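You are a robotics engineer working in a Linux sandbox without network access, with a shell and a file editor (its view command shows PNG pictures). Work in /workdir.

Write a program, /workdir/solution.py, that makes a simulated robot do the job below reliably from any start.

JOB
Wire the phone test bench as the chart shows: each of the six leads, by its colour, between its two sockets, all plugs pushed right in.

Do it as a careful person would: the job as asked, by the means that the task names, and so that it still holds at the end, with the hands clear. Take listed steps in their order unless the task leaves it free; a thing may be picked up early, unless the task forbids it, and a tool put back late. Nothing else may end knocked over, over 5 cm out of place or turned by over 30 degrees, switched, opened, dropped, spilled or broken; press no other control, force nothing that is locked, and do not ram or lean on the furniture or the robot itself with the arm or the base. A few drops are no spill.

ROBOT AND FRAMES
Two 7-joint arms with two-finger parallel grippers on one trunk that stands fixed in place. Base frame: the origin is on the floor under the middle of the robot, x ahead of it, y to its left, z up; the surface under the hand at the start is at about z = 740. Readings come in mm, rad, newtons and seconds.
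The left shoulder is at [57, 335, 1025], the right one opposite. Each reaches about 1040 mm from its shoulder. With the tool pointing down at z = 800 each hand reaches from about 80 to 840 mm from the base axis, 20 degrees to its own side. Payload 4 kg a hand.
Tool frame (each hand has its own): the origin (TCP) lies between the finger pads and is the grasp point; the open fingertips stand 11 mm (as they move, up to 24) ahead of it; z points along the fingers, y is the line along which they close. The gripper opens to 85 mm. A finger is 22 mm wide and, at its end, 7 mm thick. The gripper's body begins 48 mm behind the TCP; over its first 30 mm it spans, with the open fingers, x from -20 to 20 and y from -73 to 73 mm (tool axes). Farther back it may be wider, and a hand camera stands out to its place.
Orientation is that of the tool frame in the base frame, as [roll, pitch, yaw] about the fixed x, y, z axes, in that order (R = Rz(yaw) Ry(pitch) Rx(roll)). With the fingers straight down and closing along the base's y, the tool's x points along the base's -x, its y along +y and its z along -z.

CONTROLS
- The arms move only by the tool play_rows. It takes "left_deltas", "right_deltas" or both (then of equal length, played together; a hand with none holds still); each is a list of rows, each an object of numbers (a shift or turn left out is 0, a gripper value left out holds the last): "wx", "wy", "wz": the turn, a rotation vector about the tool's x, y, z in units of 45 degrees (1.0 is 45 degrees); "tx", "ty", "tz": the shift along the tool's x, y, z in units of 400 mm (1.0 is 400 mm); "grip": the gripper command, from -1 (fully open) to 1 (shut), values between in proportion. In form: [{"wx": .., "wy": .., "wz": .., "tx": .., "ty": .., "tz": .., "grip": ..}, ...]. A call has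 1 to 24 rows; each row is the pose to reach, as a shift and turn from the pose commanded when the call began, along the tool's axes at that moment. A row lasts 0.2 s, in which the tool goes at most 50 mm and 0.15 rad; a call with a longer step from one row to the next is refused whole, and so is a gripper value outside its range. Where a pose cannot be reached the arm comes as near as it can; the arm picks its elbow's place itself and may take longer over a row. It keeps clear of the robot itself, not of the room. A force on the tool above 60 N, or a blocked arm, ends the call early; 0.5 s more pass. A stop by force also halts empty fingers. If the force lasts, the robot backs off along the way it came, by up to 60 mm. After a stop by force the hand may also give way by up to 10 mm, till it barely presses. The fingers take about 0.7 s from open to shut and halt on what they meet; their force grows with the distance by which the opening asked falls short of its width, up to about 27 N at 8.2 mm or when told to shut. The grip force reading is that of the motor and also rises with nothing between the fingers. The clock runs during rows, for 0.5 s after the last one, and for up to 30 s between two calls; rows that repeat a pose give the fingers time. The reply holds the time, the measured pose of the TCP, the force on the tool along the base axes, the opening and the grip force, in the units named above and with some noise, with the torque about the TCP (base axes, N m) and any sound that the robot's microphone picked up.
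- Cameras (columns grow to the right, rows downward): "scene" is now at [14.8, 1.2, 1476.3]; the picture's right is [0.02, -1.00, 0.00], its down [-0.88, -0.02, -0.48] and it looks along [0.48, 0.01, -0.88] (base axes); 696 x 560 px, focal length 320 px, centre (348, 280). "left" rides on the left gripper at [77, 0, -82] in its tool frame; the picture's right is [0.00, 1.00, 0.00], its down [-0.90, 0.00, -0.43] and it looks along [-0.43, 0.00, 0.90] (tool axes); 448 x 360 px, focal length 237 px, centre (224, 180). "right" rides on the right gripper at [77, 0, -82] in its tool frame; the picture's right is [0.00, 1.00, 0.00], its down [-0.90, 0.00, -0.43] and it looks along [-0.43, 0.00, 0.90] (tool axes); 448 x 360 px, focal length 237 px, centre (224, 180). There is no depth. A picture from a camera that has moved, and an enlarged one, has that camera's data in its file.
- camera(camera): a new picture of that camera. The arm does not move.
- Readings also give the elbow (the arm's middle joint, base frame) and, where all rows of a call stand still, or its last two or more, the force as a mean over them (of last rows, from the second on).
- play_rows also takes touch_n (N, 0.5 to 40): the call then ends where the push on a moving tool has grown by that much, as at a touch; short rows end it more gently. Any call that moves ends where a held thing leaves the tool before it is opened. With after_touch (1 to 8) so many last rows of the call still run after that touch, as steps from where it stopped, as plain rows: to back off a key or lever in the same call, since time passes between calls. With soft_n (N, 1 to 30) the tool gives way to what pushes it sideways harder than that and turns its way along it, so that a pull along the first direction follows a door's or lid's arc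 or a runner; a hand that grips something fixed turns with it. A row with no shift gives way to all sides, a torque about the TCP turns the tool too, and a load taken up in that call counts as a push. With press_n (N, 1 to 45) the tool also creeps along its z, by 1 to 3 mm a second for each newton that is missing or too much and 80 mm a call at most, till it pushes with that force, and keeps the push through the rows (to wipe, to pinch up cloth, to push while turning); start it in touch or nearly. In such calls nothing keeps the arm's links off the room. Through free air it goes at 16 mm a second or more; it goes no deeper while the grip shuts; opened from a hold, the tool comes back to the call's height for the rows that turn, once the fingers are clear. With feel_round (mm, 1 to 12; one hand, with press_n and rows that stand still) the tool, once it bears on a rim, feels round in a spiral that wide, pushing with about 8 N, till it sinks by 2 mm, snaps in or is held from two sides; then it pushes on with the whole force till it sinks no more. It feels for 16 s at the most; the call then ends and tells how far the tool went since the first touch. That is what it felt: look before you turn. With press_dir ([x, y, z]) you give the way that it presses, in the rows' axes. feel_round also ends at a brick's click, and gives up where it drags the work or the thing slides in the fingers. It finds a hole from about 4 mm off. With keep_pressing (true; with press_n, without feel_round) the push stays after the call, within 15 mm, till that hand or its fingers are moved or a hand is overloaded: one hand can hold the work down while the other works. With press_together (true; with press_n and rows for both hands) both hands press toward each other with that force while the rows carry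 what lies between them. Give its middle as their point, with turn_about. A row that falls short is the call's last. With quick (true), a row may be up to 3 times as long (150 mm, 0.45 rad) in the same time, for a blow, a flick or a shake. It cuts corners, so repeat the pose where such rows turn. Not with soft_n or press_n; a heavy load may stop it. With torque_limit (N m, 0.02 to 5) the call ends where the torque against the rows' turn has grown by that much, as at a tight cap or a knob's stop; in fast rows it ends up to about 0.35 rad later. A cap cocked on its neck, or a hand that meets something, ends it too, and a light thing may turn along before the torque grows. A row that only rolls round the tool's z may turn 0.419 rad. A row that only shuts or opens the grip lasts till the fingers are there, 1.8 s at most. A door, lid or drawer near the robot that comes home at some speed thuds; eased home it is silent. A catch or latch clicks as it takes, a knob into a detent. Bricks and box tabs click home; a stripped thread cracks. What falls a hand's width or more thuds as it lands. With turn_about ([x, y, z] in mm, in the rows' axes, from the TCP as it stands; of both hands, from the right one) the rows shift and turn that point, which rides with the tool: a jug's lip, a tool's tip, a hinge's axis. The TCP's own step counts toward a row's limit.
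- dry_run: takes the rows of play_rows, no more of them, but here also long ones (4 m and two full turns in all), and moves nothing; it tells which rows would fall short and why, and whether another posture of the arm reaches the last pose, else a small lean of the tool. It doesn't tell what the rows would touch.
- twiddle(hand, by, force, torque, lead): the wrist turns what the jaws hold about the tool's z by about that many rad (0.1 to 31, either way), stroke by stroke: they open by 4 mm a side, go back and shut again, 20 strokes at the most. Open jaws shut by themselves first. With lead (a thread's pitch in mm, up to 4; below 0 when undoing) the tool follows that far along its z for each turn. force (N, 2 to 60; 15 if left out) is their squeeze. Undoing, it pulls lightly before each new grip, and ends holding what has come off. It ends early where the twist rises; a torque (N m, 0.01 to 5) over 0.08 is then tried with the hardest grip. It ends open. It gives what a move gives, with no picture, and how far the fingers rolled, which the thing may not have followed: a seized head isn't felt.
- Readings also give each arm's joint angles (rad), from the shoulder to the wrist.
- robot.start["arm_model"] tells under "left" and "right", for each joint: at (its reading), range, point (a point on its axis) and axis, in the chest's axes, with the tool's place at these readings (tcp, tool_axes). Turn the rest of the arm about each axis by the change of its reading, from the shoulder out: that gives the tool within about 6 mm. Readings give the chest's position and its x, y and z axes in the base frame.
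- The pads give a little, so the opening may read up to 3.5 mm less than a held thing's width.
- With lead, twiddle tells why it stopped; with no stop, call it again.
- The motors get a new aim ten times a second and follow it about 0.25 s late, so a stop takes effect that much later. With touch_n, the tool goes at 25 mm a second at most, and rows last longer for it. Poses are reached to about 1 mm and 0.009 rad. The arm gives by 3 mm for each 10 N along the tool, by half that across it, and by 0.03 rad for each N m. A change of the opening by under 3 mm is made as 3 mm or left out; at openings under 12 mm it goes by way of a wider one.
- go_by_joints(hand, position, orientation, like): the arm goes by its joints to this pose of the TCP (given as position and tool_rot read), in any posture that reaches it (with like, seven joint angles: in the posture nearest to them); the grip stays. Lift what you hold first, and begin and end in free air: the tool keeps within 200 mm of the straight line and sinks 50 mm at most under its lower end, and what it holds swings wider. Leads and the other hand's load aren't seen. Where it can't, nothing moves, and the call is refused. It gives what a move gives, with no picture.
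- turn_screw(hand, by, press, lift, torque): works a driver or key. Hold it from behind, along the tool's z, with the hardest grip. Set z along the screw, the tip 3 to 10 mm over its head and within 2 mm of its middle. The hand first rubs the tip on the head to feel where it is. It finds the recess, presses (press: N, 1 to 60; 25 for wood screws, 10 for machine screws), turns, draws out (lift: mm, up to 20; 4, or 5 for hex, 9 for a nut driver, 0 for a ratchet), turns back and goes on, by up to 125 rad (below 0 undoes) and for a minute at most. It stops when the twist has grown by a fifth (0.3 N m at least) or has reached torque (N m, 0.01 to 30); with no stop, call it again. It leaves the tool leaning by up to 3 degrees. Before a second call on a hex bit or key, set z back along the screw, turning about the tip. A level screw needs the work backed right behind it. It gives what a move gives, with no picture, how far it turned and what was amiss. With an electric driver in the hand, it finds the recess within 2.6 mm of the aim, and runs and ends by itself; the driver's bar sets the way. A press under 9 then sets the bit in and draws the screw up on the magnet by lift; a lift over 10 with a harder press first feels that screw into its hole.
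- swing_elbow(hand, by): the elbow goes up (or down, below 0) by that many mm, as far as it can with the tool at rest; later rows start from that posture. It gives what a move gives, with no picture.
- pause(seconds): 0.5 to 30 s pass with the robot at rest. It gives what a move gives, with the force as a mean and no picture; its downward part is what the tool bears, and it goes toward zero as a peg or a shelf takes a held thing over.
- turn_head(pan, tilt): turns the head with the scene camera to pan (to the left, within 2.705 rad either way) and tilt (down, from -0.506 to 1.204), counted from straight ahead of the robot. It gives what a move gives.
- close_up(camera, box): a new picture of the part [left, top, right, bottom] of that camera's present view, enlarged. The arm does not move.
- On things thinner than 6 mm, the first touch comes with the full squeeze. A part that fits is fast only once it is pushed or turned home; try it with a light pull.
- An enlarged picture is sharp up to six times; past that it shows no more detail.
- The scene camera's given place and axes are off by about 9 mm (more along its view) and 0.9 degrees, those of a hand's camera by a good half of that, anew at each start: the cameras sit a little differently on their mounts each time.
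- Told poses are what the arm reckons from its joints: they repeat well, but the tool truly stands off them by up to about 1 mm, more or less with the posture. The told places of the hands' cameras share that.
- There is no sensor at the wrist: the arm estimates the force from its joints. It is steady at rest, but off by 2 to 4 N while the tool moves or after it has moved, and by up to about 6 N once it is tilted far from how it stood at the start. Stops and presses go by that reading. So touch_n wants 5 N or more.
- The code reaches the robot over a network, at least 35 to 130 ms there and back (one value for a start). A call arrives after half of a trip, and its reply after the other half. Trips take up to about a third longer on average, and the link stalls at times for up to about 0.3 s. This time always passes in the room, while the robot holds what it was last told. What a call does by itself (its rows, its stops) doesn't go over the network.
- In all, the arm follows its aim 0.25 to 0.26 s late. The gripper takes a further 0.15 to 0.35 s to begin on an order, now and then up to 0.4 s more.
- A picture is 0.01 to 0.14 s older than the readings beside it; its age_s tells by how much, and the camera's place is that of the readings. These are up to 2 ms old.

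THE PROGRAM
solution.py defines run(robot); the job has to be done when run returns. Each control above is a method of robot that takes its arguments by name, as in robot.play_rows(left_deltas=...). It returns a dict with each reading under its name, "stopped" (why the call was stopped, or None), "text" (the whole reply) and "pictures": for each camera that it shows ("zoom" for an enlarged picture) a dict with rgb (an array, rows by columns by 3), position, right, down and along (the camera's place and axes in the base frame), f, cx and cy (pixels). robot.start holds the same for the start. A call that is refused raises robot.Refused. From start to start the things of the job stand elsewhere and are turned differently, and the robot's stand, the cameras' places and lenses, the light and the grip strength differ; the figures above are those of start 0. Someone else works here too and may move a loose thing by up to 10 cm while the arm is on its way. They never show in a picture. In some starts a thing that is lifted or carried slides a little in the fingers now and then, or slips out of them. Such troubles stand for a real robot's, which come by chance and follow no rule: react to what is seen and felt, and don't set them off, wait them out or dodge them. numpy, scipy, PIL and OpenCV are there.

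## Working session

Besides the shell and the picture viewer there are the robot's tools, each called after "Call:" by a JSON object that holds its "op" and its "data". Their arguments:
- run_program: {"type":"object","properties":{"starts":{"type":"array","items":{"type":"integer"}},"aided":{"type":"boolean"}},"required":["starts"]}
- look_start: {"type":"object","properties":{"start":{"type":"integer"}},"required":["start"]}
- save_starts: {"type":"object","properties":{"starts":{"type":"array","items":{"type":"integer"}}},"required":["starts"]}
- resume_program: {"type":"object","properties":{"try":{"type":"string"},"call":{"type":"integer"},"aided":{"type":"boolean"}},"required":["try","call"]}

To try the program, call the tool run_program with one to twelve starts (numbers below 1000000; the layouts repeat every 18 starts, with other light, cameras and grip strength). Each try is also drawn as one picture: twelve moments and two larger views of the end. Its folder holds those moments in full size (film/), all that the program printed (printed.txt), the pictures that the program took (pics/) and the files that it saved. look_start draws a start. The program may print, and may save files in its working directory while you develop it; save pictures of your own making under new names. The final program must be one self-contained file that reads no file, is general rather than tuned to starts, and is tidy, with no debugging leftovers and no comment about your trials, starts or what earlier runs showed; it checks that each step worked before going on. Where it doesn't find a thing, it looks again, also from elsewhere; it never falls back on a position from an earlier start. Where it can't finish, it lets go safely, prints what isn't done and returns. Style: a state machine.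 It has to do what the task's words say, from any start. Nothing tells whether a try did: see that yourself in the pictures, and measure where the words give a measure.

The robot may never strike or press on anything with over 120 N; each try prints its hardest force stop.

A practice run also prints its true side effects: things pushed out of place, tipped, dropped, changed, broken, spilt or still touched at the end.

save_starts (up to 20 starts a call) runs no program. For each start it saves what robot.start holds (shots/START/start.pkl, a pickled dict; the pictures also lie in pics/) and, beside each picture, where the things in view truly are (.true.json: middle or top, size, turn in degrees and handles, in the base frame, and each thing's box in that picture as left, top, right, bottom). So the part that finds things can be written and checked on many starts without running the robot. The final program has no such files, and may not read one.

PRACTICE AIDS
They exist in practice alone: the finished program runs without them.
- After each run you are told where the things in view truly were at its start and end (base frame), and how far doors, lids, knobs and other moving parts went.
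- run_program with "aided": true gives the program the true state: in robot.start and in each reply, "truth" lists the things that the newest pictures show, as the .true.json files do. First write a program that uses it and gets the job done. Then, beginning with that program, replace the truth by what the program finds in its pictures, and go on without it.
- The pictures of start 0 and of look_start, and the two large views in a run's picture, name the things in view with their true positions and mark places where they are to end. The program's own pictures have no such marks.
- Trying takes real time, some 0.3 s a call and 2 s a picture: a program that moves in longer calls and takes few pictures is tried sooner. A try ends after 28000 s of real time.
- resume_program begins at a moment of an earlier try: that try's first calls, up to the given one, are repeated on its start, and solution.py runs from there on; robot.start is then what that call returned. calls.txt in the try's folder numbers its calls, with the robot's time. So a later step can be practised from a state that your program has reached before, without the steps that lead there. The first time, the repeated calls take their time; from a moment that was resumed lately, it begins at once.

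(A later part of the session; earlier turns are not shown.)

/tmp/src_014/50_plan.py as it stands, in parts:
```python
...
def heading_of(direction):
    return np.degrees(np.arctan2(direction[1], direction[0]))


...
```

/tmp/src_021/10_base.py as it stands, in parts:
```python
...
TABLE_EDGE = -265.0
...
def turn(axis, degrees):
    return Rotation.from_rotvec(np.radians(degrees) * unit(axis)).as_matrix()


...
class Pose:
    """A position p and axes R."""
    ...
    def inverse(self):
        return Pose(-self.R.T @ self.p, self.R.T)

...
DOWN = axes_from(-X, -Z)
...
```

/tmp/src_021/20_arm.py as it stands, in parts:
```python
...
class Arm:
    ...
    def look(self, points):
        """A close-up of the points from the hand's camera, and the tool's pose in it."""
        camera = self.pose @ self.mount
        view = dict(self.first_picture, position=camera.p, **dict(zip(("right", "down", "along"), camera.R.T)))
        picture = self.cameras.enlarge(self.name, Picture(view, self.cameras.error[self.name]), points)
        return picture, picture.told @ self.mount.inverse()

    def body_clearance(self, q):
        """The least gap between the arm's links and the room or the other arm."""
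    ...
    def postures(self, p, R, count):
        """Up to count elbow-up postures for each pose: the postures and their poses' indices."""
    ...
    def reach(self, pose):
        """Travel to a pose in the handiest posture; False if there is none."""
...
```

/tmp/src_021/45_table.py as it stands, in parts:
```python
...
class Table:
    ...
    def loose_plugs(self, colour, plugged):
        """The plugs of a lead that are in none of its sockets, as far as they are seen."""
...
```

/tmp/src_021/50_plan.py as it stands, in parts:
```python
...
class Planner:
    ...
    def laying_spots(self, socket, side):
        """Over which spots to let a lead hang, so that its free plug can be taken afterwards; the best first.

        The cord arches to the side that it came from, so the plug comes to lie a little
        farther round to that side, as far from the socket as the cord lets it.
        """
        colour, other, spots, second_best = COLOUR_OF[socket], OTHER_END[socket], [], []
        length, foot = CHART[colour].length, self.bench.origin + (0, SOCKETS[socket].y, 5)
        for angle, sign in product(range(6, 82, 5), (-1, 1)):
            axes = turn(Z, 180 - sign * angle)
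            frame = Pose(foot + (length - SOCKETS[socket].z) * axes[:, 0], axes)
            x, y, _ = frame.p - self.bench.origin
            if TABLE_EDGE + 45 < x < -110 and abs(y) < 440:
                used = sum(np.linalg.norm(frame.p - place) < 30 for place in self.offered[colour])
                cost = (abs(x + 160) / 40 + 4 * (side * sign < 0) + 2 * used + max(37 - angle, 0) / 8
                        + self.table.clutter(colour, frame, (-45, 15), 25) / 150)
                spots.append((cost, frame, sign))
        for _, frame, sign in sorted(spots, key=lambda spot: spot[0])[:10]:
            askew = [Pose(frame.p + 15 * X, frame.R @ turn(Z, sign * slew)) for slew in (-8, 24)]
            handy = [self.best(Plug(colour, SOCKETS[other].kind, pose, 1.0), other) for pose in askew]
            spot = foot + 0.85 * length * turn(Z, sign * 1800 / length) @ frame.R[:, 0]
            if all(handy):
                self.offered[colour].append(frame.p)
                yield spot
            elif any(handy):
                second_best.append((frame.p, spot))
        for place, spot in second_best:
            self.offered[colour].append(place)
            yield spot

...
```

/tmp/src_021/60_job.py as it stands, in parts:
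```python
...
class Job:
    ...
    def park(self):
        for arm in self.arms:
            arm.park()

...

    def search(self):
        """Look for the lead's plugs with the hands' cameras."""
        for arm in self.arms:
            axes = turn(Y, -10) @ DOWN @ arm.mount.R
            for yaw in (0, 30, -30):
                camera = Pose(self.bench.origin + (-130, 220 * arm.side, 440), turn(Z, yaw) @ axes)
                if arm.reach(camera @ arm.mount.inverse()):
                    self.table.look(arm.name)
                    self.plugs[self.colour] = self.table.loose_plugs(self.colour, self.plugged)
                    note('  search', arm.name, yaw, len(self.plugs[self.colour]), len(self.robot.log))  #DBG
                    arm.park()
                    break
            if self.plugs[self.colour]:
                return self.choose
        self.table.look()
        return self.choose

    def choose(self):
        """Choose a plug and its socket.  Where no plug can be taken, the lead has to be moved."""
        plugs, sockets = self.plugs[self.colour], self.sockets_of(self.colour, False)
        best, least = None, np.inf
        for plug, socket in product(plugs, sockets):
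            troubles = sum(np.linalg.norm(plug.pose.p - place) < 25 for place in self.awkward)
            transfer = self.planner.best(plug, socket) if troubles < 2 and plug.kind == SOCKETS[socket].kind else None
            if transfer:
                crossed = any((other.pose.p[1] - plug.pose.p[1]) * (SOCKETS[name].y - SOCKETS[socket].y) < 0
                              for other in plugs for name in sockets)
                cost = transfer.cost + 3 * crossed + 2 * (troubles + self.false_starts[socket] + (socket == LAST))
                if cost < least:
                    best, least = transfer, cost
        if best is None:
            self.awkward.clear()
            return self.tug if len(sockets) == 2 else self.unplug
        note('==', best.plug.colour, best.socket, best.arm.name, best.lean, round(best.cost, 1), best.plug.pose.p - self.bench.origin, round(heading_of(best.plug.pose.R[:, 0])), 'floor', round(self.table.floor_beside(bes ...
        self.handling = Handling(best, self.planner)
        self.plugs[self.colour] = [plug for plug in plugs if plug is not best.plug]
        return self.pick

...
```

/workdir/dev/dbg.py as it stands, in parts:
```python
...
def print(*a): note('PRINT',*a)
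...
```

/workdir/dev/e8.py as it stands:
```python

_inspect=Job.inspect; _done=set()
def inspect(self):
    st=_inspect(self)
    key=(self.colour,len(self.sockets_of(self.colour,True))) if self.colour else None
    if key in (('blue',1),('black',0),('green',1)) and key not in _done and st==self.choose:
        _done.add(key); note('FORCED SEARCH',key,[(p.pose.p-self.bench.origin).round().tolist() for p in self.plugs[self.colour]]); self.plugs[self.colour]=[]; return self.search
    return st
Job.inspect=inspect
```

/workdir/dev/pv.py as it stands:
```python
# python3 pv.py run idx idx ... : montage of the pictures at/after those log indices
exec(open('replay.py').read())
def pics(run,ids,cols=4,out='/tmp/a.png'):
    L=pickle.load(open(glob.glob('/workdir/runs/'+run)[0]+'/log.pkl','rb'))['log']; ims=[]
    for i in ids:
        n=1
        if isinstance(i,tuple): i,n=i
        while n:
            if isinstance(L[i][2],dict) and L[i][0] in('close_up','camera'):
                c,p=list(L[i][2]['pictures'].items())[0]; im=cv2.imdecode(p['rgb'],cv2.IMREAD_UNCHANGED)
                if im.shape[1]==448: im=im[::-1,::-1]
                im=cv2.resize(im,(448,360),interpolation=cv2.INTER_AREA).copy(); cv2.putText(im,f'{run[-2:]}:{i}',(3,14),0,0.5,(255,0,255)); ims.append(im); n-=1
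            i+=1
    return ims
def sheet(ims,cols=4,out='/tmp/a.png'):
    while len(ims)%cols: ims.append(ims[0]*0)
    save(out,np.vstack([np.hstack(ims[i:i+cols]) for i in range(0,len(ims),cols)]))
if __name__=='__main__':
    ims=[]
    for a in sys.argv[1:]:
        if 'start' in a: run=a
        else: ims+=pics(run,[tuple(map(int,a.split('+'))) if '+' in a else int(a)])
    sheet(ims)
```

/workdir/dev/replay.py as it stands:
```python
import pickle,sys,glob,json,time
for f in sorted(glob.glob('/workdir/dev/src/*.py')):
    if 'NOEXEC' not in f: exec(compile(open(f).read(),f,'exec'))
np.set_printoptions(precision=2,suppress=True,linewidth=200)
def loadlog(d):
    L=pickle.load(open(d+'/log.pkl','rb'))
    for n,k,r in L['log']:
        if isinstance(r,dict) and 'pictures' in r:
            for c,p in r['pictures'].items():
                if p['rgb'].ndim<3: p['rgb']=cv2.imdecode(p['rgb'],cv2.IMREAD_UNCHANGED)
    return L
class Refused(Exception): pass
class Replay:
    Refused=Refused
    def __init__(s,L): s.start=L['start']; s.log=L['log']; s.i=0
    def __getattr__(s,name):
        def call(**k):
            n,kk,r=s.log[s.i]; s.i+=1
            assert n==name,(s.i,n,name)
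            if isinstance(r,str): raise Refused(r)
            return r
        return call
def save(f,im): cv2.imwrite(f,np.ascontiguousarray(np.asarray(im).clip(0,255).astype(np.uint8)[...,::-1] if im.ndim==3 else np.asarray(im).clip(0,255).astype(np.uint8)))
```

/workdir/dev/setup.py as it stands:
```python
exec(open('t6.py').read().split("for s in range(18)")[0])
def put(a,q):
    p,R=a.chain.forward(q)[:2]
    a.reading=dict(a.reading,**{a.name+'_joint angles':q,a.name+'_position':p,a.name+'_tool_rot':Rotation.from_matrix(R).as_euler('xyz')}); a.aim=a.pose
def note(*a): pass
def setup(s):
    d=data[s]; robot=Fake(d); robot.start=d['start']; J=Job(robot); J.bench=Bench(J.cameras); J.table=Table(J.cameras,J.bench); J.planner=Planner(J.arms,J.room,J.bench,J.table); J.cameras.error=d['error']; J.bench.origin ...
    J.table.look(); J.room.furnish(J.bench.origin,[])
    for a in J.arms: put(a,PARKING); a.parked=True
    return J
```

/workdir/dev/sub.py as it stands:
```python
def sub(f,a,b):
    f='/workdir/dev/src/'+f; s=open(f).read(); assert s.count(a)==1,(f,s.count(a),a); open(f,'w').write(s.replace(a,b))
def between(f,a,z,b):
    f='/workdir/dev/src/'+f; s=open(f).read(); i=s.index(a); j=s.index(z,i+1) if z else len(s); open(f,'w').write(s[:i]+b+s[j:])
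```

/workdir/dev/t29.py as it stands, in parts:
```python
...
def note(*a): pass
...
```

View /tmp/a.png

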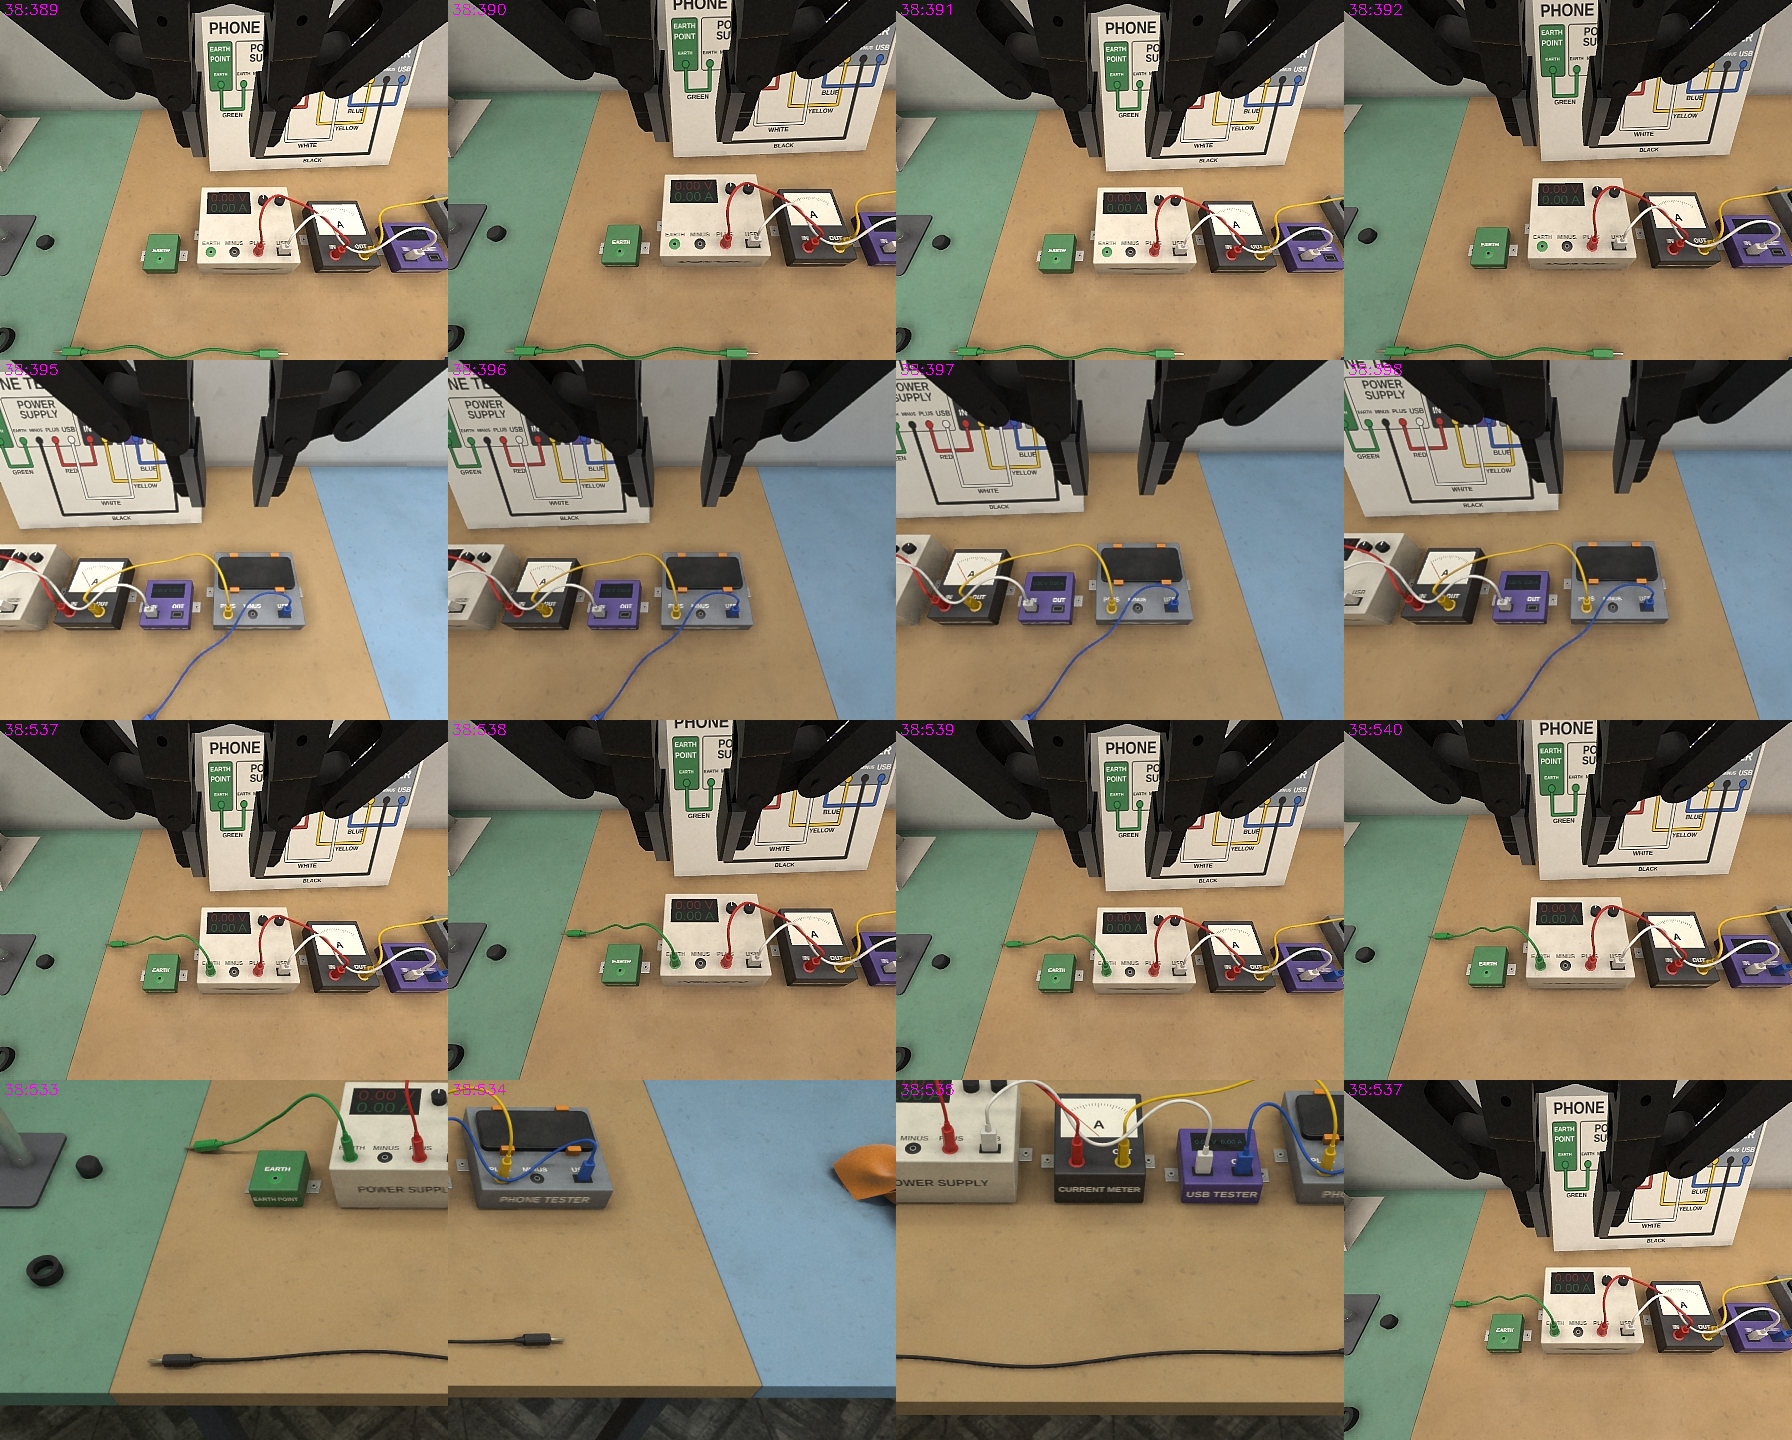

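```bash
cd /workdir/dev; sed -n '/== tug blue/,/== green supply/p' ../runs/021_start41/notes.txt | grep -v "push\|poke" | cut -c1-250; python3 pv.py 021_start41 224 251 265 328+3 339 346+1 440+4
```

```text
== tug blue right [ -60.69 -292.86   24.3 ] 82 call 226 391.2
  pinched 2.7
  withdraw [-0. -0.  1.] None [-0.5  0.6  1.7]
plugs {}
== blue tester out left 30 2.7 [-54.63 -12.94   4.45] 60 floor 0.8 call 239 416.2
  fine [-55.92 -12.41   4.14] [0.   0.06 1.  ] 0.9 moved [-1.29  0.53 -0.31] flat 4.141075945481816 0.89
  grip 37 2.5 16.0 [ 0.12  0.17 -0.  ] 0.84 None [ 7.25 -0.   33.93]
  free [-163.16 -350.64    4.45] [-114, -98, -137] [False, False, False]
  hold [-0.22 -0.18 -0.02  0.04 -0.02  0.16] 0 16.0 [ 0.6 -0.5  0.2]
PRINT there is no room to lay out the blue lead
TROUBLE there is no room to lay out the blue lead 255
  withdraw [-0.26 -0.54  0.8 ] None [-0.2  0.7  0.7]
plugs {}
== blue phone usb right 61 3.2 [-158.44 -362.74    4.45] -95 floor 0.8 call 268 508.5
  fine [-158.38 -363.37    4.4 ] [-0.02 -0.07  1.  ] 0.8 moved [ 0.06 -0.62 -0.05] flat 4.635302759783485 0.78
  replanned ('right', 61, 3.1073730187514568)
  grip 61 3.1 13.3 [-0.17 -0.22 -0.  ] 0.78 None [-1.34  0.   33.85]
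  free [-60.06 -24.68   4.45] [94, 110, 115] [False, False, False]
  hold [-0.25  0.28 -0.01 -0.03 -0.01 -0.11] 0 13.3 [ 0.9 -1.7 -1.5]
  lay [-171.08 -113.04    5.  ] 0 70 287
  hold [-0.29  0.05 -0.05 -0.01  0.02 -0.06] 0 13.3 [-0.8 -0.6  1.8]
  socket [-0.76 -0.03 -0.  ] 0.97
  rim 0.72 [-2.6 -0.9 11.5]
  found 0 0.0 0.9
  withdraw [-0.48 -0.    0.87] None [ 1.  -1.   1.2]
plugs {'blue': [[-148.0, -103.0, 4.0, 170, 0.9]]}
FORCED SEARCH ('blue', 1) [[-148.0, -103.0, 4.0]]
  search left 0 1 321
== blue tester out left 30 3.2 [-149.75 -102.92    4.45] 170 floor 4.4 call 322 656.5
PRINT    refused go_by_joints it found no way there; nothing moved
  fine [-150.35 -102.66    6.65] [ 0.   -0.24  0.97] 0.9 moved [-0.6   0.26  2.2 ] flat 6.568456499279591 0.9
PRINT    refused go_by_joints it found no way there; nothing moved
  replanned ('right', 53, 3.330420135040275)
PRINT    stopped 341 play_rows stopped in row 1 (right hand): the held thing left the tool; the commanded pose is now the measured one
PRINT the fingers stand 0.0 mm apart on a plug of 16.0 mm
TROUBLE the fingers stand 0.0 mm apart on a plug of 16.0 mm 341
  withdraw [ 0.44 -0.11  0.89] None [ 1.1 -1.2  1.8]
plugs {'blue': [[-136.0, -76.0, 4.0, 160, 0.88]]}
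== blue tester out left 30 3.9 [-136.41  -75.85    4.45] 160 floor 0.8 call 349 699.0
  fine [-139.43  -75.05    6.18] [0.   0.34 0.94] 0.82 moved [-3.03  0.79  1.73] flat 6.081124829595524 0.83
  grip 30 2.8 16.3 [ 0.16 -0.42  0.  ] 0.78 None [ 9.36  0.   32.11]
  hold [ 0.06  0.76  0.   -0.01  0.    0.11] 0 16.3 [-2.2  1.   0.5]
  hold [-0.   -0.06 -0.02 -0.02 -0.    0.03] 0 16.3 [ 1.3  1.7 -0.4]
  socket [-0.54 -0.04  0.  ] 0.88
  rim 0.19 [1.3 1.7 5.3]
  found 0 0.0 -0.2
  withdraw [-0.87 -0.    0.5 ] None [ 2.8  1.2 -0.9]
plugs {}
== red supply plus right 45 1.2 [-205.58  361.31    5.5 ] 110 floor 4.4 call 394 771.0
  fine [-203.28  361.39    5.95] [-0.01 -0.    1.  ] 0.83 moved [2.3  0.08 0.45] flat 6.134939292884724 0.83
  grip 45 1.2 11.0 [-0.29  0.05  0.  ] 0.94 None [ 3.48  0.   35.21]
  free [-110.63   65.37    5.5 ] [-80, -64] [True, True]
  hold [ 0.   -0.15  0.   -0.08 -0.    0.01] 0 11.0 [ 0.9 -0.6  2.6]
  hold [-0.18 -0.09  0.03  0.02  0.02 -0.  ] 0 11.0 [-0.6 -1.5  1.6]
  socket [-0.17 -0.21 -0.  ] 0.95
  rim 0.68 [-0.7 -3.4  8.2]
  found 0 0.0 0.4
  withdraw [-0.71 -0.    0.71] None [ 1.7 -1.5  0.3]
plugs {'red': [[-112.0, 39.0, 6.0, -95, 0.88]]}
== red meter in left 45 1.3 [-111.96   39.1     5.5 ] -95 floor 4.4 call 436 842.8
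  fine [-111.12   40.84    4.91] [-0.    0.14  0.99] 0.7 moved [ 0.84  1.73 -0.59] flat 4.94518884355125 0.7
  grip 45 1.3 11.0 [ 1.02 -0.04 -0.  ] 0.53 None [ 0.29 -0.   38.18]
  hold [ 3.01  0.1  -0.    0.05 -0.    0.1 ] 0 11.0 [-1.   0.5 -0.7]
PRINT the red plug slipped out of the fingers
TROUBLE the red plug slipped out of the fingers 452
  withdraw [-0.7  -0.    0.71] None [ 1.8  1.5 -0.4]
plugs {'red': [[-101.0, 37.0, 6.0, -120, 0.95]]}
== red meter in left 37 1.8 [-100.71   36.92    5.5 ] -120 floor 0.8 call 459 885.4
  fine [-101.04   36.79    4.31] [ 0.01 -0.06  1.  ] 0.87 moved [-0.34 -0.13 -1.19] flat 4.493069709226347 0.86
  grip 37 1.8 11.0 [ 0.28 -0.17  0.  ] 0.95 None [ 7.46 -0.   33.28]
  hold [ 0.59 -0.36  0.01  0.01  0.03 -0.06] 0 10.6 [-2.7  0.9 -0.3]
  hold [ 0.2   0.62 -0.01 -0.09 -0.01 -0.02] 0 10.6 [ 1.2  1.4 -0.8]
  socket [-0.34  0.18 -0.  ] 0.91
  rim -0.38 [0.7 1.4 7. ]
  found 0 0.0 -1.2
  withdraw [-0.45 -0.    0.89] None [ 1.7  0.9 -0.7]
plugs {}
== green supply earth left 45 1.6 [-162.78  112.1     5.5 ] -90 floor 0.8 call 501 950.4
```

View /tmp/a.png

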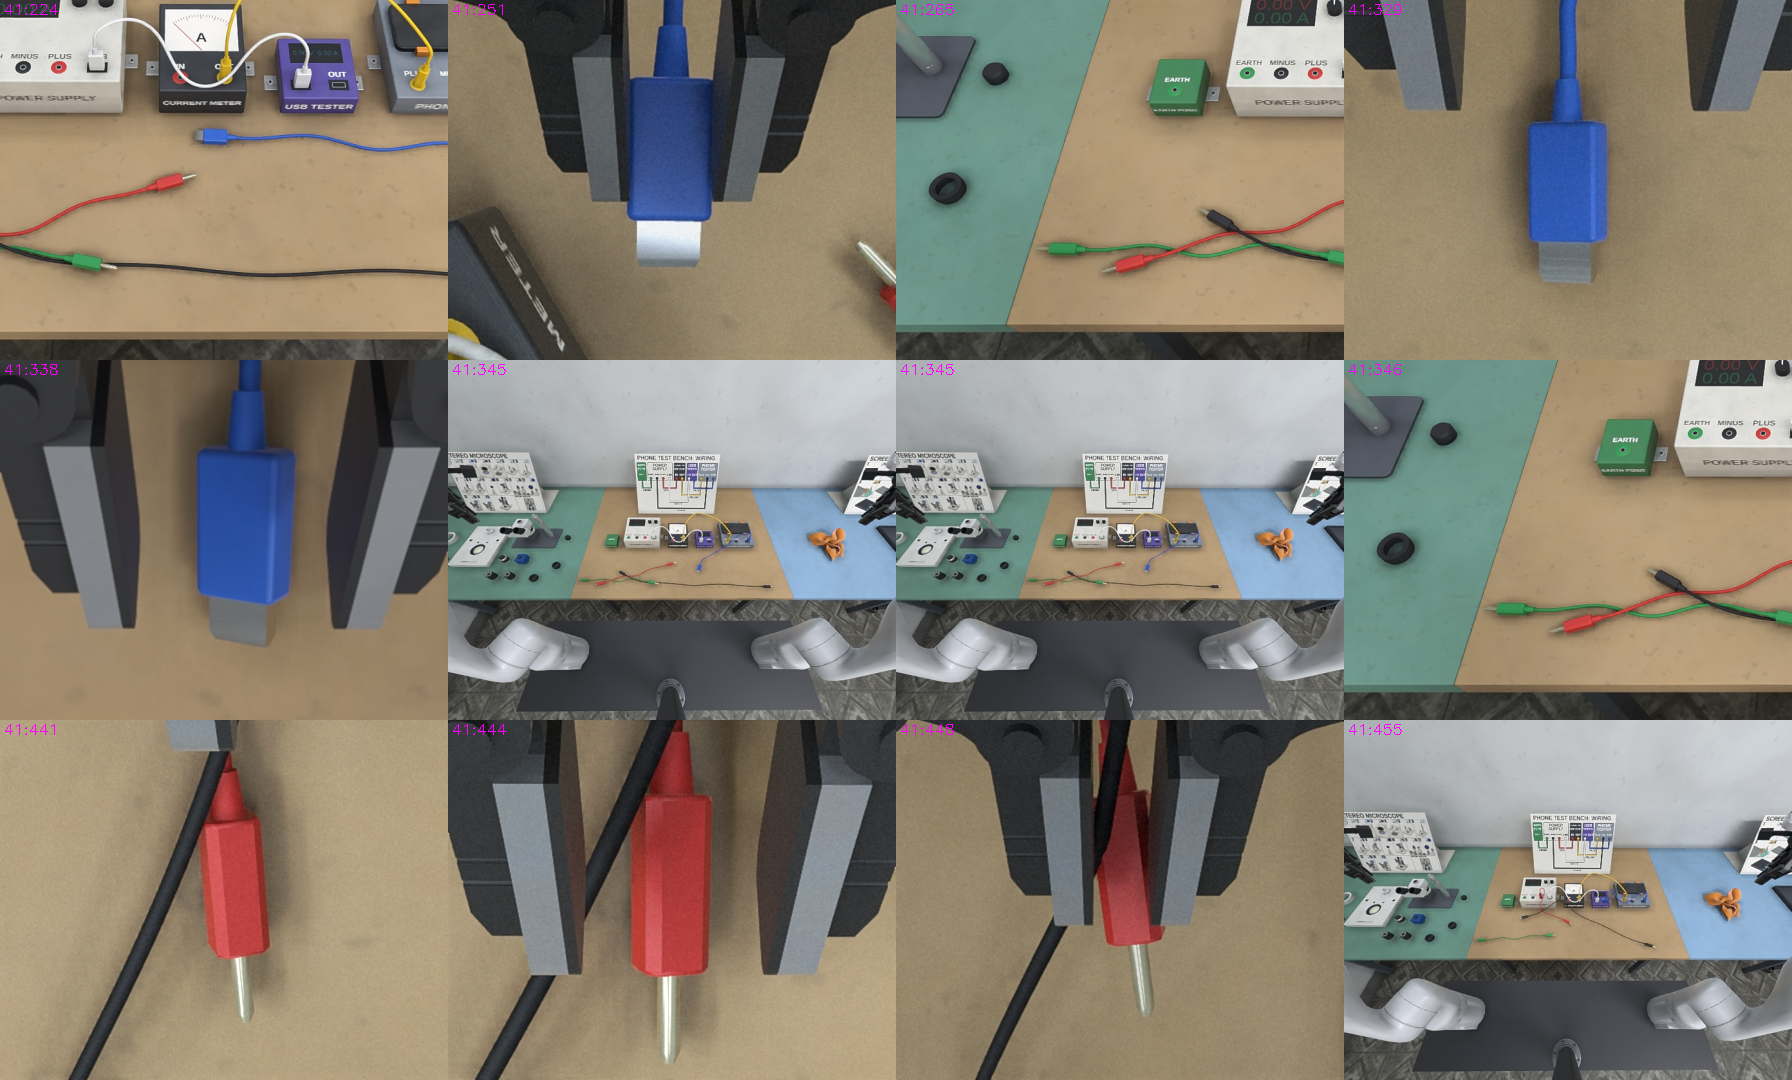

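```bash
cd /workdir/dev; cat > t38.py <<'E'
exec(open('setup.py').read())
for s in (5,9,17):
  J=setup(s); print(s,J.bench.origin)
  for arm in J.arms:
    row=[]
    for tilt,yaw in product((10,20,30,40),(0,30,-30)):
        camera=Pose(J.bench.origin+(TABLE_EDGE-15+420*np.tan(np.radians(37-tilt)),220*arm.side,420), turn(Z,yaw)@turn(Y,25-tilt)@DOWN@arm.mount.R)
        pose=camera@arm.mount.inverse()
        q=arm.postures(pose.p[None],pose.R[None],60)[0]
        q=q[arm.body_clearance(q)>15] if len(q) else q
        row.append(f'{tilt}/{yaw}:{len(q)}')
    print(arm.name,*row, camera.R[:,2])
E
python3 t38.py
```

```text
5 [509.77 -49.01 740.67]
left 10/0:24 10/30:28 10/-30:28 20/0:22 20/30:23 20/-30:19 30/0:10 30/30:6 30/-30:11 40/0:0 40/30:0 40/-30:0 [ 0.56 -0.32 -0.76]
right 10/0:26 10/30:27 10/-30:26 20/0:23 20/30:23 20/-30:22 30/0:3 30/30:4 30/-30:5 40/0:0 40/30:0 40/-30:0 [ 0.56 -0.32 -0.76]
9 [610.62 -49.72 739.12]
left 10/0:0 10/30:26 10/-30:0 20/0:27 20/30:27 20/-30:30 30/0:26 30/30:24 30/-30:20 40/0:4 40/30:5 40/-30:6 [ 0.56 -0.32 -0.76]
right 10/0:0 10/30:16 10/-30:25 20/0:26 20/30:29 20/-30:26 30/0:20 30/30:25 30/-30:20 40/0:3 40/30:5 40/-30:5 [ 0.56 -0.32 -0.76]
17 [711.03   0.01 739.12]
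left 10/0:0 10/30:0 10/-30:0 20/0:26 20/30:29 20/-30:25 30/0:28 30/30:27 30/-30:31 40/0:25 40/30:25 40/-30:24 [ 0.56 -0.32 -0.76]
right 10/0:0 10/30:0 10/-30:0 20/0:26 20/30:25 20/-30:29 30/0:28 30/30:31 30/-30:27 40/0:25 40/30:24 40/-30:25 [ 0.56 -0.32 -0.76]
```

```bash
cd /workdir/dev; python3 - <<'E'
exec(open('/workdir/dev/sub.py').read())
between('60_job.py','    def search(self):','    def choose(self):','''    def search(self):
        """Look for the lead's plugs with the hands' cameras, one half of the table each."""
        for arm in self.arms:
            eye, axes = self.bench.origin + (-150, 220 * arm.side, 420), turn(Y, 5) @ DOWN @ arm.mount.R
            views = [Pose(eye, turn(Z, yaw) @ axes) @ arm.mount.inverse() for yaw in (0, 30, -30)]
            if not self.plugs[self.colour] and any(arm.reach(view) for view in views):
                self.table.look(arm.name)
                self.plugs[self.colour] = self.table.loose_plugs(self.colour, self.plugged)
                note('  search', arm.name, [(p.pose.p - self.bench.origin).round().tolist() + [round(heading_of(p.pose.R[:, 0])), round(p.score, 2)] for p in self.plugs[self.colour]], len(self.robot.log))  #DBG
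                arm.park()
        self.table.look()
        return self.choose

''')
sub('50_plan.py','key=lambda spot: spot[0])[:10]:','key=lambda spot: spot[0])[:16]:')
E
./build.sh final; python3 lint.py; ./build.sh e8.py; rm -rf /tmp/src_022; cp -r src /tmp/src_022
```

```text
built
once __add__
once __matmul__
once __sub__
attrs never read set()
built
```

Call:
{"op": "run_program", "data": {"starts": [36,37,44,50,59,39,40,42]}}

```text
start 36: the program ran to its end; ended at 1171 s after 656 calls; force stops 0; side effects: none; picture: runs/022_start36/film.png
truly, at the start (base frame, mm): black lead middle [305.0, 21.0, 742.0]; black plug middle [310.0, 341.0, 745.0], turned -1.0 degrees; black plug middle [296.0, -298.0, 745.0], turned 179.0 degrees; green lead middle [342.0, 235.0, 743.0]; green plug middle [347.0, 384.0, 745.0], turned -2.0 degrees; green plug middle [335.0, 85.0, 745.0], turned 178.0 degrees; white lead middle [365.0, -236.0, 742.0]; white plug middle [355.0, -45.0, 744.0], turned 3.0 degrees; white plug middle [374.0, -428.0, 744.0], turned -177.0 degrees; red lead middle [443.0, 232.0, 744.0]; red plug middle [448.0, 386.0, 745.0], turned -19.0 degrees; red plug middle [484.0, 82.0, 746.0], turned -167.0 degrees; blue lead middle [393.0, -162.0, 742.0]; blue plug middle [390.0, 15.0, 744.0], turned 1.0 degrees; blue plug middle [394.0, -338.0, 744.0], turned -179.0 degrees; yellow lead middle [450.0, 78.0, 742.0]
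truly, at the end (base frame, mm): black lead middle [495.0, -39.0, 801.0]; black plug middle [510.0, -265.0, 785.0], turned 90.0 degrees; black plug middle [510.0, 207.0, 815.0], turned 0.0 degrees; green lead middle [519.0, 311.0, 873.0]; green plug middle [510.0, 335.0, 781.0], turned 40.0 degrees; green plug middle [510.0, 245.0, 815.0], turned 115.0 degrees; white lead middle [545.0, 6.0, 868.0]; white plug middle [510.0, 128.0, 817.0], turned 90.0 degrees; white plug middle [510.0, -94.0, 785.0], turned 88.0 degrees; red lead middle [548.0, 112.0, 858.0]; red plug middle [510.0, 169.0, 815.0], turned 115.0 degrees; red plug middle [510.0, 39.0, 797.0], turned 179.0 degrees; blue lead middle [520.0, -233.0, 809.0]; blue plug middle [510.0, -136.0, 785.0], turned 91.0 degrees; blue plug middle [510.0, -319.0, 788.0], turned 89.0 degrees; yellow lead middle [551.0, -101.0, 833.0]

start 37: the program ran to its end; ended at 1174 s after 656 calls; force stops 0; side effects: none; picture: runs/022_start37/film.png
truly, at the start (base frame, mm): black lead middle [306.0, -31.0, 742.0]; black plug middle [286.0, 288.0, 745.0], turned 3.0 degrees; black plug middle [322.0, -350.0, 745.0], turned -177.0 degrees; green lead middle [345.0, 117.0, 743.0]; green plug middle [344.0, 266.0, 745.0], turned 0.0 degrees; green plug middle [344.0, -33.0, 745.0], turned 180.0 degrees; white lead middle [460.0, -323.0, 742.0]; white plug middle [454.0, -131.0, 744.0], turned 1.0 degrees; white plug middle [463.0, -515.0, 744.0], turned -179.0 degrees; red lead middle [438.0, 175.0, 743.0]; red plug middle [414.0, 332.0, 745.0], turned 8.0 degrees; red plug middle [461.0, 17.0, 745.0], turned -172.0 degrees; blue lead middle [385.0, -309.0, 742.0]; blue plug middle [381.0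, -133.0, 744.0], turned 1.0 degrees; blue plug middle [386.0, -485.0, 744.0], turned -179.0 degrees; yellow lead middle [430.0, -91.0, 742.0]
truly, at the end (base frame, mm): black lead middle [496.0, -124.0, 798.0]; black plug middle [510.0, 107.0, 815.0], turned 89.0 degrees; black plug middle [510.0, -365.0, 785.0], turned 115.0 degrees; green lead middle [521.0, 212.0, 872.0]; green plug middle [510.0, 235.0, 781.0], turned 115.0 degrees; green plug middle [510.0, 145.0, 815.0], turned 115.0 degrees; white lead middle [515.0, -69.0, 817.0]; white plug middle [510.0, 28.0, 817.0], turned 90.0 degrees; white plug middle [510.0, -194.0, 785.0], turned -89.0 degrees; red lead middle [542.0, 10.0, 869.0]; red plug middle [510.0, 69.0, 815.0], turned 90.0 degrees; red plug middle [510.0, -61.0, 797.0], turned 178.0 degrees; blue lead middle [520.0, -335.0, 807.0]; blue plug middle [510.0, -236.0, 785.0], turned 90.0 degrees; blue plug middle [510.0, -419.0, 788.0], turned 88.0 degrees; yellow lead middle [554.0, -200.0, 834.0]

start 44: the program ran to its end; ended at 1382 s after 829 calls; force stops 0; side effects: none; picture: runs/022_start44/film.png
truly, at the start (base frame, mm): black lead middle [342.0, -43.0, 742.0]; black plug middle [368.0, 275.0, 745.0], turned -5.0 degrees; black plug middle [312.0, -361.0, 745.0], turned 175.0 degrees; green lead middle [321.0, 272.0, 743.0]; green plug middle [309.0, 421.0, 745.0], turned 4.0 degrees; green plug middle [331.0, 122.0, 745.0], turned -176.0 degrees; white lead middle [383.0, -177.0, 743.0]; white plug middle [360.0, 13.0, 744.0], turned 7.0 degrees; white plug middle [423.0, -364.0, 744.0], turned -159.0 degrees; red lead middle [404.0, 289.0, 743.0]; red plug middle [428.0, 446.0, 745.0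], turned -9.0 degrees; red plug middle [378.0, 132.0, 745.0], turned 171.0 degrees; blue lead middle [396.0, -258.0, 742.0]; blue plug middle [392.0, -85.0, 744.0], turned 13.0 degrees; blue plug middle [391.0, -432.0, 744.0], turned -177.0 degrees; yellow lead middle [417.0, -25.0, 742.0]
truly, at the end (base frame, mm): black lead middle [504.0, 0.0, 813.0]; black plug middle [510.0, 207.0, 816.0], turned -180.0 degrees; black plug middle [510.0, -265.0, 785.0], turned 91.0 degrees; green lead middle [526.0, 310.0, 871.0]; green plug middle [510.0, 335.0, 781.0], turned 41.0 degrees; green plug middle [510.0, 245.0, 815.0], turned 91.0 degrees; white lead middle [519.0, 17.0, 828.0]; white plug middle [510.0, 128.0, 817.0], turned 90.0 degrees; white plug middle [510.0, -94.0, 785.0], turned 90.0 degrees; red lead middle [510.0, 111.0, 822.0]; red plug middle [510.0, 169.0, 815.0], turned 90.0 degrees; red plug middle [510.0, 39.0, 797.0], turned 91.0 degrees; blue lead middle [521.0, -238.0, 804.0]; blue plug middle [510.0, -136.0, 785.0], turned 90.0 degrees; blue plug middle [511.0, -319.0, 788.0], turned 90.0 degrees; yellow lead middle [529.0, -117.0, 885.0]

start 50: the program ran to its end; ended at 1362 s after 815 calls; force stops 0; side effects: none; picture: runs/022_start50/film.png
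truly, at the start (base frame, mm): black lead middle [290.0, 148.0, 742.0]; black plug middle [292.0, 467.0, 745.0], turned -1.0 degrees; black plug middle [284.0, -172.0, 745.0], turned 179.0 degrees; green lead middle [351.0, 350.0, 743.0]; green plug middle [363.0, 499.0, 745.0], turned -5.0 degrees; green plug middle [337.0, 201.0, 745.0], turned 175.0 degrees; white lead middle [468.0, -191.0, 742.0]; white plug middle [463.0, 1.0, 744.0], turned 1.0 degrees; white plug middle [471.0, -383.0, 744.0], turned -179.0 degrees; red lead middle [413.0, 290.0, 743.0]; red plug middle [422.0, 449.0, 745.0], turned -4.0 degrees; red plug middle [402.0, 130.0, 745.0], turned 176.0 degrees; blue lead middle [384.0, -55.0, 742.0]; blue plug middle [334.0, 115.0, 744.0], turned 16.0 degrees; blue plug middle [431.0, -225.0, 744.0], turned -164.0 degrees; yellow lead middle [442.0, 87.0, 742.0]
truly, at the end (base frame, mm): black lead middle [500.0, 26.0, 808.0]; black plug middle [510.0, 257.0, 815.0], turned 135.0 degrees; black plug middle [510.0, -215.0, 785.0], turned 90.0 degrees; green lead middle [522.0, 360.0, 873.0]; green plug middle [510.0, 385.0, 781.0], turned 65.0 degrees; green plug middle [510.0, 295.0, 815.0], turned 115.0 degrees; white lead middle [520.0, 57.0, 824.0]; white plug middle [510.0, 178.0, 817.0], turned 89.0 degrees; white plug middle [510.0, -44.0, 785.0], turned 91.0 degrees; red lead middle [542.0, 165.0, 865.0]; red plug middle [510.0, 219.0, 815.0], turned 88.0 degrees; red plug middle [510.0, 89.0, 797.0], turned 90.0 degrees; blue lead middle [523.0, -177.0, 804.0]; blue plug middle [510.0, -86.0, 785.0], turned 90.0 degrees; blue plug middle [511.0, -269.0, 788.0], turned 93.0 degrees; yellow lead middle [546.0, -63.0, 819.0]

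start 59: the program ran to its end; ended at 1875 s after 1022 calls; force stops 0; side effects: none; picture: runs/022_start59/film.png
truly, at the start (base frame, mm): black lead middle [311.0, -94.0, 742.0]; black plug middle [359.0, 217.0, 746.0], turned -30.0 degrees; black plug middle [296.0, -413.0, 745.0], turned 179.0 degrees; green lead middle [326.0, 225.0, 743.0]; green plug middle [326.0, 375.0, 745.0], turned -1.0 degrees; green plug middle [313.0, 78.0, 749.0], turned 168.0 degrees; white lead middle [348.0, -237.0, 742.0]; white plug middle [338.0, -45.0, 744.0], turned -2.0 degrees; white plug middle [371.0, -427.0, 744.0], turned -172.0 degrees; red lead middle [357.0, 150.0, 743.0]; red plug middle [309.0, 302.0, 746.0], turned 17.0 degrees; red plug middle [405.0, -2.0, 745.0], turned -163.0 degrees; blue lead middle [454.0, -226.0, 742.0]; blue plug middle [460.0, -49.0, 744.0], turned -2.0 degrees; blue plug middle [445.0, -401.0, 744.0], turned 178.0 degrees; yellow lead middle [420.0, 36.0, 742.0]
truly, at the end (base frame, mm): black lead middle [496.0, -72.0, 798.0]; black plug middle [510.0, -315.0, 785.0], turned -114.0 degrees; black plug middle [510.0, 157.0, 815.0], turned 0.0 degrees; green lead middle [517.0, 261.0, 874.0]; green plug middle [510.0, 285.0, 781.0], turned 40.0 degrees; green plug middle [510.0, 195.0, 815.0], turned 116.0 degrees; white lead middle [515.0, -34.0, 824.0]; white plug middle [510.0, 78.0, 817.0], turned 90.0 degrees; white plug middle [510.0, -144.0, 785.0], turned 90.0 degrees; red lead middle [491.0, 49.0, 854.0]; red plug middle [510.0, 119.0, 815.0], turned 90.0 degrees; red plug middle [510.0, -11.0, 797.0], turned 139.0 degrees; blue lead middle [523.0, -277.0, 806.0]; blue plug middle [510.0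, -185.0, 785.0], turned 90.0 degrees; blue plug middle [510.0, -369.0, 788.0], turned 92.0 degrees; yellow lead middle [543.0, -152.0, 873.0]

start 39: the program ran to its end; ended at 1131 s after 683 calls; force stops 0; side effects: none; picture: runs/022_start39/film.png
truly, at the start (base frame, mm): black lead middle [408.0, -59.0, 743.0]; black plug middle [474.0, 247.0, 745.0], turned -32.0 degrees; black plug middle [392.0, -377.0, 745.0], turned 178.0 degrees; green lead middle [414.0, 234.0, 743.0]; green plug middle [394.0, 383.0, 745.0], turned 7.0 degrees; green plug middle [432.0, 86.0, 745.0], turned -173.0 degrees; white lead middle [437.0, -273.0, 742.0]; white plug middle [431.0, -81.0, 744.0], turned 2.0 degrees; white plug middle [441.0, -465.0, 744.0], turned -179.0 degrees; red lead middle [520.0, 68.0, 744.0]; red plug middle [481.0, 220.0, 745.0], turned 0.0 degrees; red plug middle [579.0, -79.0, 745.0], turned -162.0 degrees; blue lead middle [511.0, -181.0, 742.0]; blue plug middle [498.0, -4.0, 744.0], turned 4.0 degrees; blue plug middle [514.0, -357.0, 744.0], turned -180.0 degrees; yellow lead middle [542.0, -47.0, 742.0]
truly, at the end (base frame, mm): black lead middle [597.0, -98.0, 803.0]; black plug middle [610.0, -315.0, 785.0], turned 90.0 degrees; black plug middle [610.0, 157.0, 815.0], turned 180.0 degrees; green lead middle [624.0, 261.0, 872.0]; green plug middle [610.0, 285.0, 781.0], turned 90.0 degrees; green plug middle [610.0, 195.0, 815.0], turned 90.0 degrees; white lead middle [616.0, -40.0, 830.0]; white plug middle [610.0, 78.0, 817.0], turned 89.0 degrees; white plug middle [610.0, -144.0, 785.0], turned 90.0 degrees; red lead middle [643.0, 46.0, 870.0]; red plug middle [610.0, 119.0, 815.0], turned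 90.0 degrees; red plug middle [610.0, -11.0, 797.0], turned 135.0 degrees; blue lead middle [620.0, -277.0, 869.0]; blue plug middle [610.0, -186.0, 785.0], turned 89.0 degrees; blue plug middle [610.0, -369.0, 788.0], turned 89.0 degrees; yellow lead middle [634.0, -173.0, 884.0]

start 40: the program ran to its end; ended at 1206 s after 690 calls; force stops 0; side effects: none; picture: runs/022_start40/film.png
truly, at the start (base frame, mm): black lead middle [367.0, -35.0, 743.0]; black plug middle [354.0, 284.0, 745.0], turned -2.0 degrees; black plug middle [378.0, -355.0, 745.0], turned -178.0 degrees; green lead middle [367.0, 194.0, 743.0]; green plug middle [396.0, 341.0, 745.0], turned -11.0 degrees; green plug middle [337.0, 48.0, 745.0], turned 170.0 degrees; white lead middle [400.0, -238.0, 742.0]; white plug middle [394.0, -46.0, 744.0], turned 1.0 degrees; white plug middle [403.0, -430.0, 744.0], turned -179.0 degrees; red lead middle [485.0, 191.0, 743.0]; red plug middle [521.0, 346.0, 745.0], turned -13.0 degrees; red plug middle [447.0, 36.0, 745.0], turned 167.0 degrees; blue lead middle [473.0, -308.0, 742.0]; blue plug middle [436.0, -135.0, 744.0], turned 12.0 degrees; blue plug middle [507.0, -480.0, 744.0], turned -168.0 degrees; yellow lead middle [494.0, -32.0, 742.0]
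truly, at the end (base frame, mm): black lead middle [552.0, -127.0, 813.0]; black plug middle [560.0, 107.0, 815.0], turned 90.0 degrees; black plug middle [560.0, -365.0, 785.0], turned 116.0 degrees; green lead middle [577.0, 210.0, 870.0]; green plug middle [560.0, 235.0, 781.0], turned 115.0 degrees; green plug middle [560.0, 145.0, 815.0], turned 91.0 degrees; white lead middle [570.0, -86.0, 828.0]; white plug middle [560.0, 28.0, 817.0], turned 90.0 degrees; white plug middle [560.0, -194.0, 785.0], turned 89.0 degrees; red lead middle [561.0, 10.0, 821.0]; red plug middle [560.0, 69.0, 815.0], turned 90.0 degrees; red plug middle [560.0, -61.0, 797.0], turned 90.0 degrees; blue lead middle [571.0, -332.0, 808.0]; blue plug middle [560.0, -236.0, 785.0], turned 91.0 degrees; blue plug middle [560.0, -419.0, 788.0], turned 89.0 degrees; yellow lead middle [608.0, -204.0, 819.0]

start 42: the program ran to its end; ended at 1451 s after 813 calls; force stops 0; side effects: none; picture: runs/022_start42/film.png
truly, at the start (base frame, mm): black lead middle [363.0, -82.0, 742.0]; black plug middle [352.0, 237.0, 745.0], turned 2.0 degrees; black plug middle [371.0, -402.0, 745.0], turned -178.0 degrees; green lead middle [410.0, 195.0, 743.0]; green plug middle [395.0, 343.0, 745.0], turned 5.0 degrees; green plug middle [423.0, 45.0, 745.0], turned -175.0 degrees; white lead middle [491.0, -320.0, 742.0]; white plug middle [514.0, -130.0, 744.0], turned -7.0 degrees; white plug middle [466.0, -511.0, 744.0], turned 173.0 degrees; red lead middle [478.0, 170.0, 743.0]; red plug middle [484.0, 329.0, 745.0], turned -3.0 degrees; red plug middle [469.0, 10.0, 745.0], turned 177.0 degrees; blue lead middle [438.0, -276.0, 742.0]; blue plug middle [437.0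, -99.0, 744.0], turned 0.0 degrees; blue plug middle [437.0, -451.0, 744.0], turned -180.0 degrees; yellow lead middle [498.0, 7.0, 742.0]
truly, at the end (base frame, mm): black lead middle [547.0, -129.0, 802.0]; black plug middle [560.0, 107.0, 815.0], turned 89.0 degrees; black plug middle [560.0, -365.0, 785.0], turned 115.0 degrees; green lead middle [576.0, 210.0, 871.0]; green plug middle [560.0, 235.0, 781.0], turned 116.0 degrees; green plug middle [560.0, 145.0, 815.0], turned 91.0 degrees; white lead middle [595.0, -88.0, 861.0]; white plug middle [560.0, 28.0, 817.0], turned 89.0 degrees; white plug middle [560.0, -194.0, 785.0], turned 90.0 degrees; red lead middle [587.0, 11.0, 874.0]; red plug middle [560.0, 69.0, 815.0], turned 89.0 degrees; red plug middle [560.0, -61.0, 797.0], turned 135.0 degrees; blue lead middle [576.0, -333.0, 867.0]; blue plug middle [560.0, -235.0, 785.0], turned 90.0 degrees; blue plug middle [560.0, -419.0, 788.0], turned 88.0 degrees; yellow lead middle [554.0, -238.0, 809.0]
```

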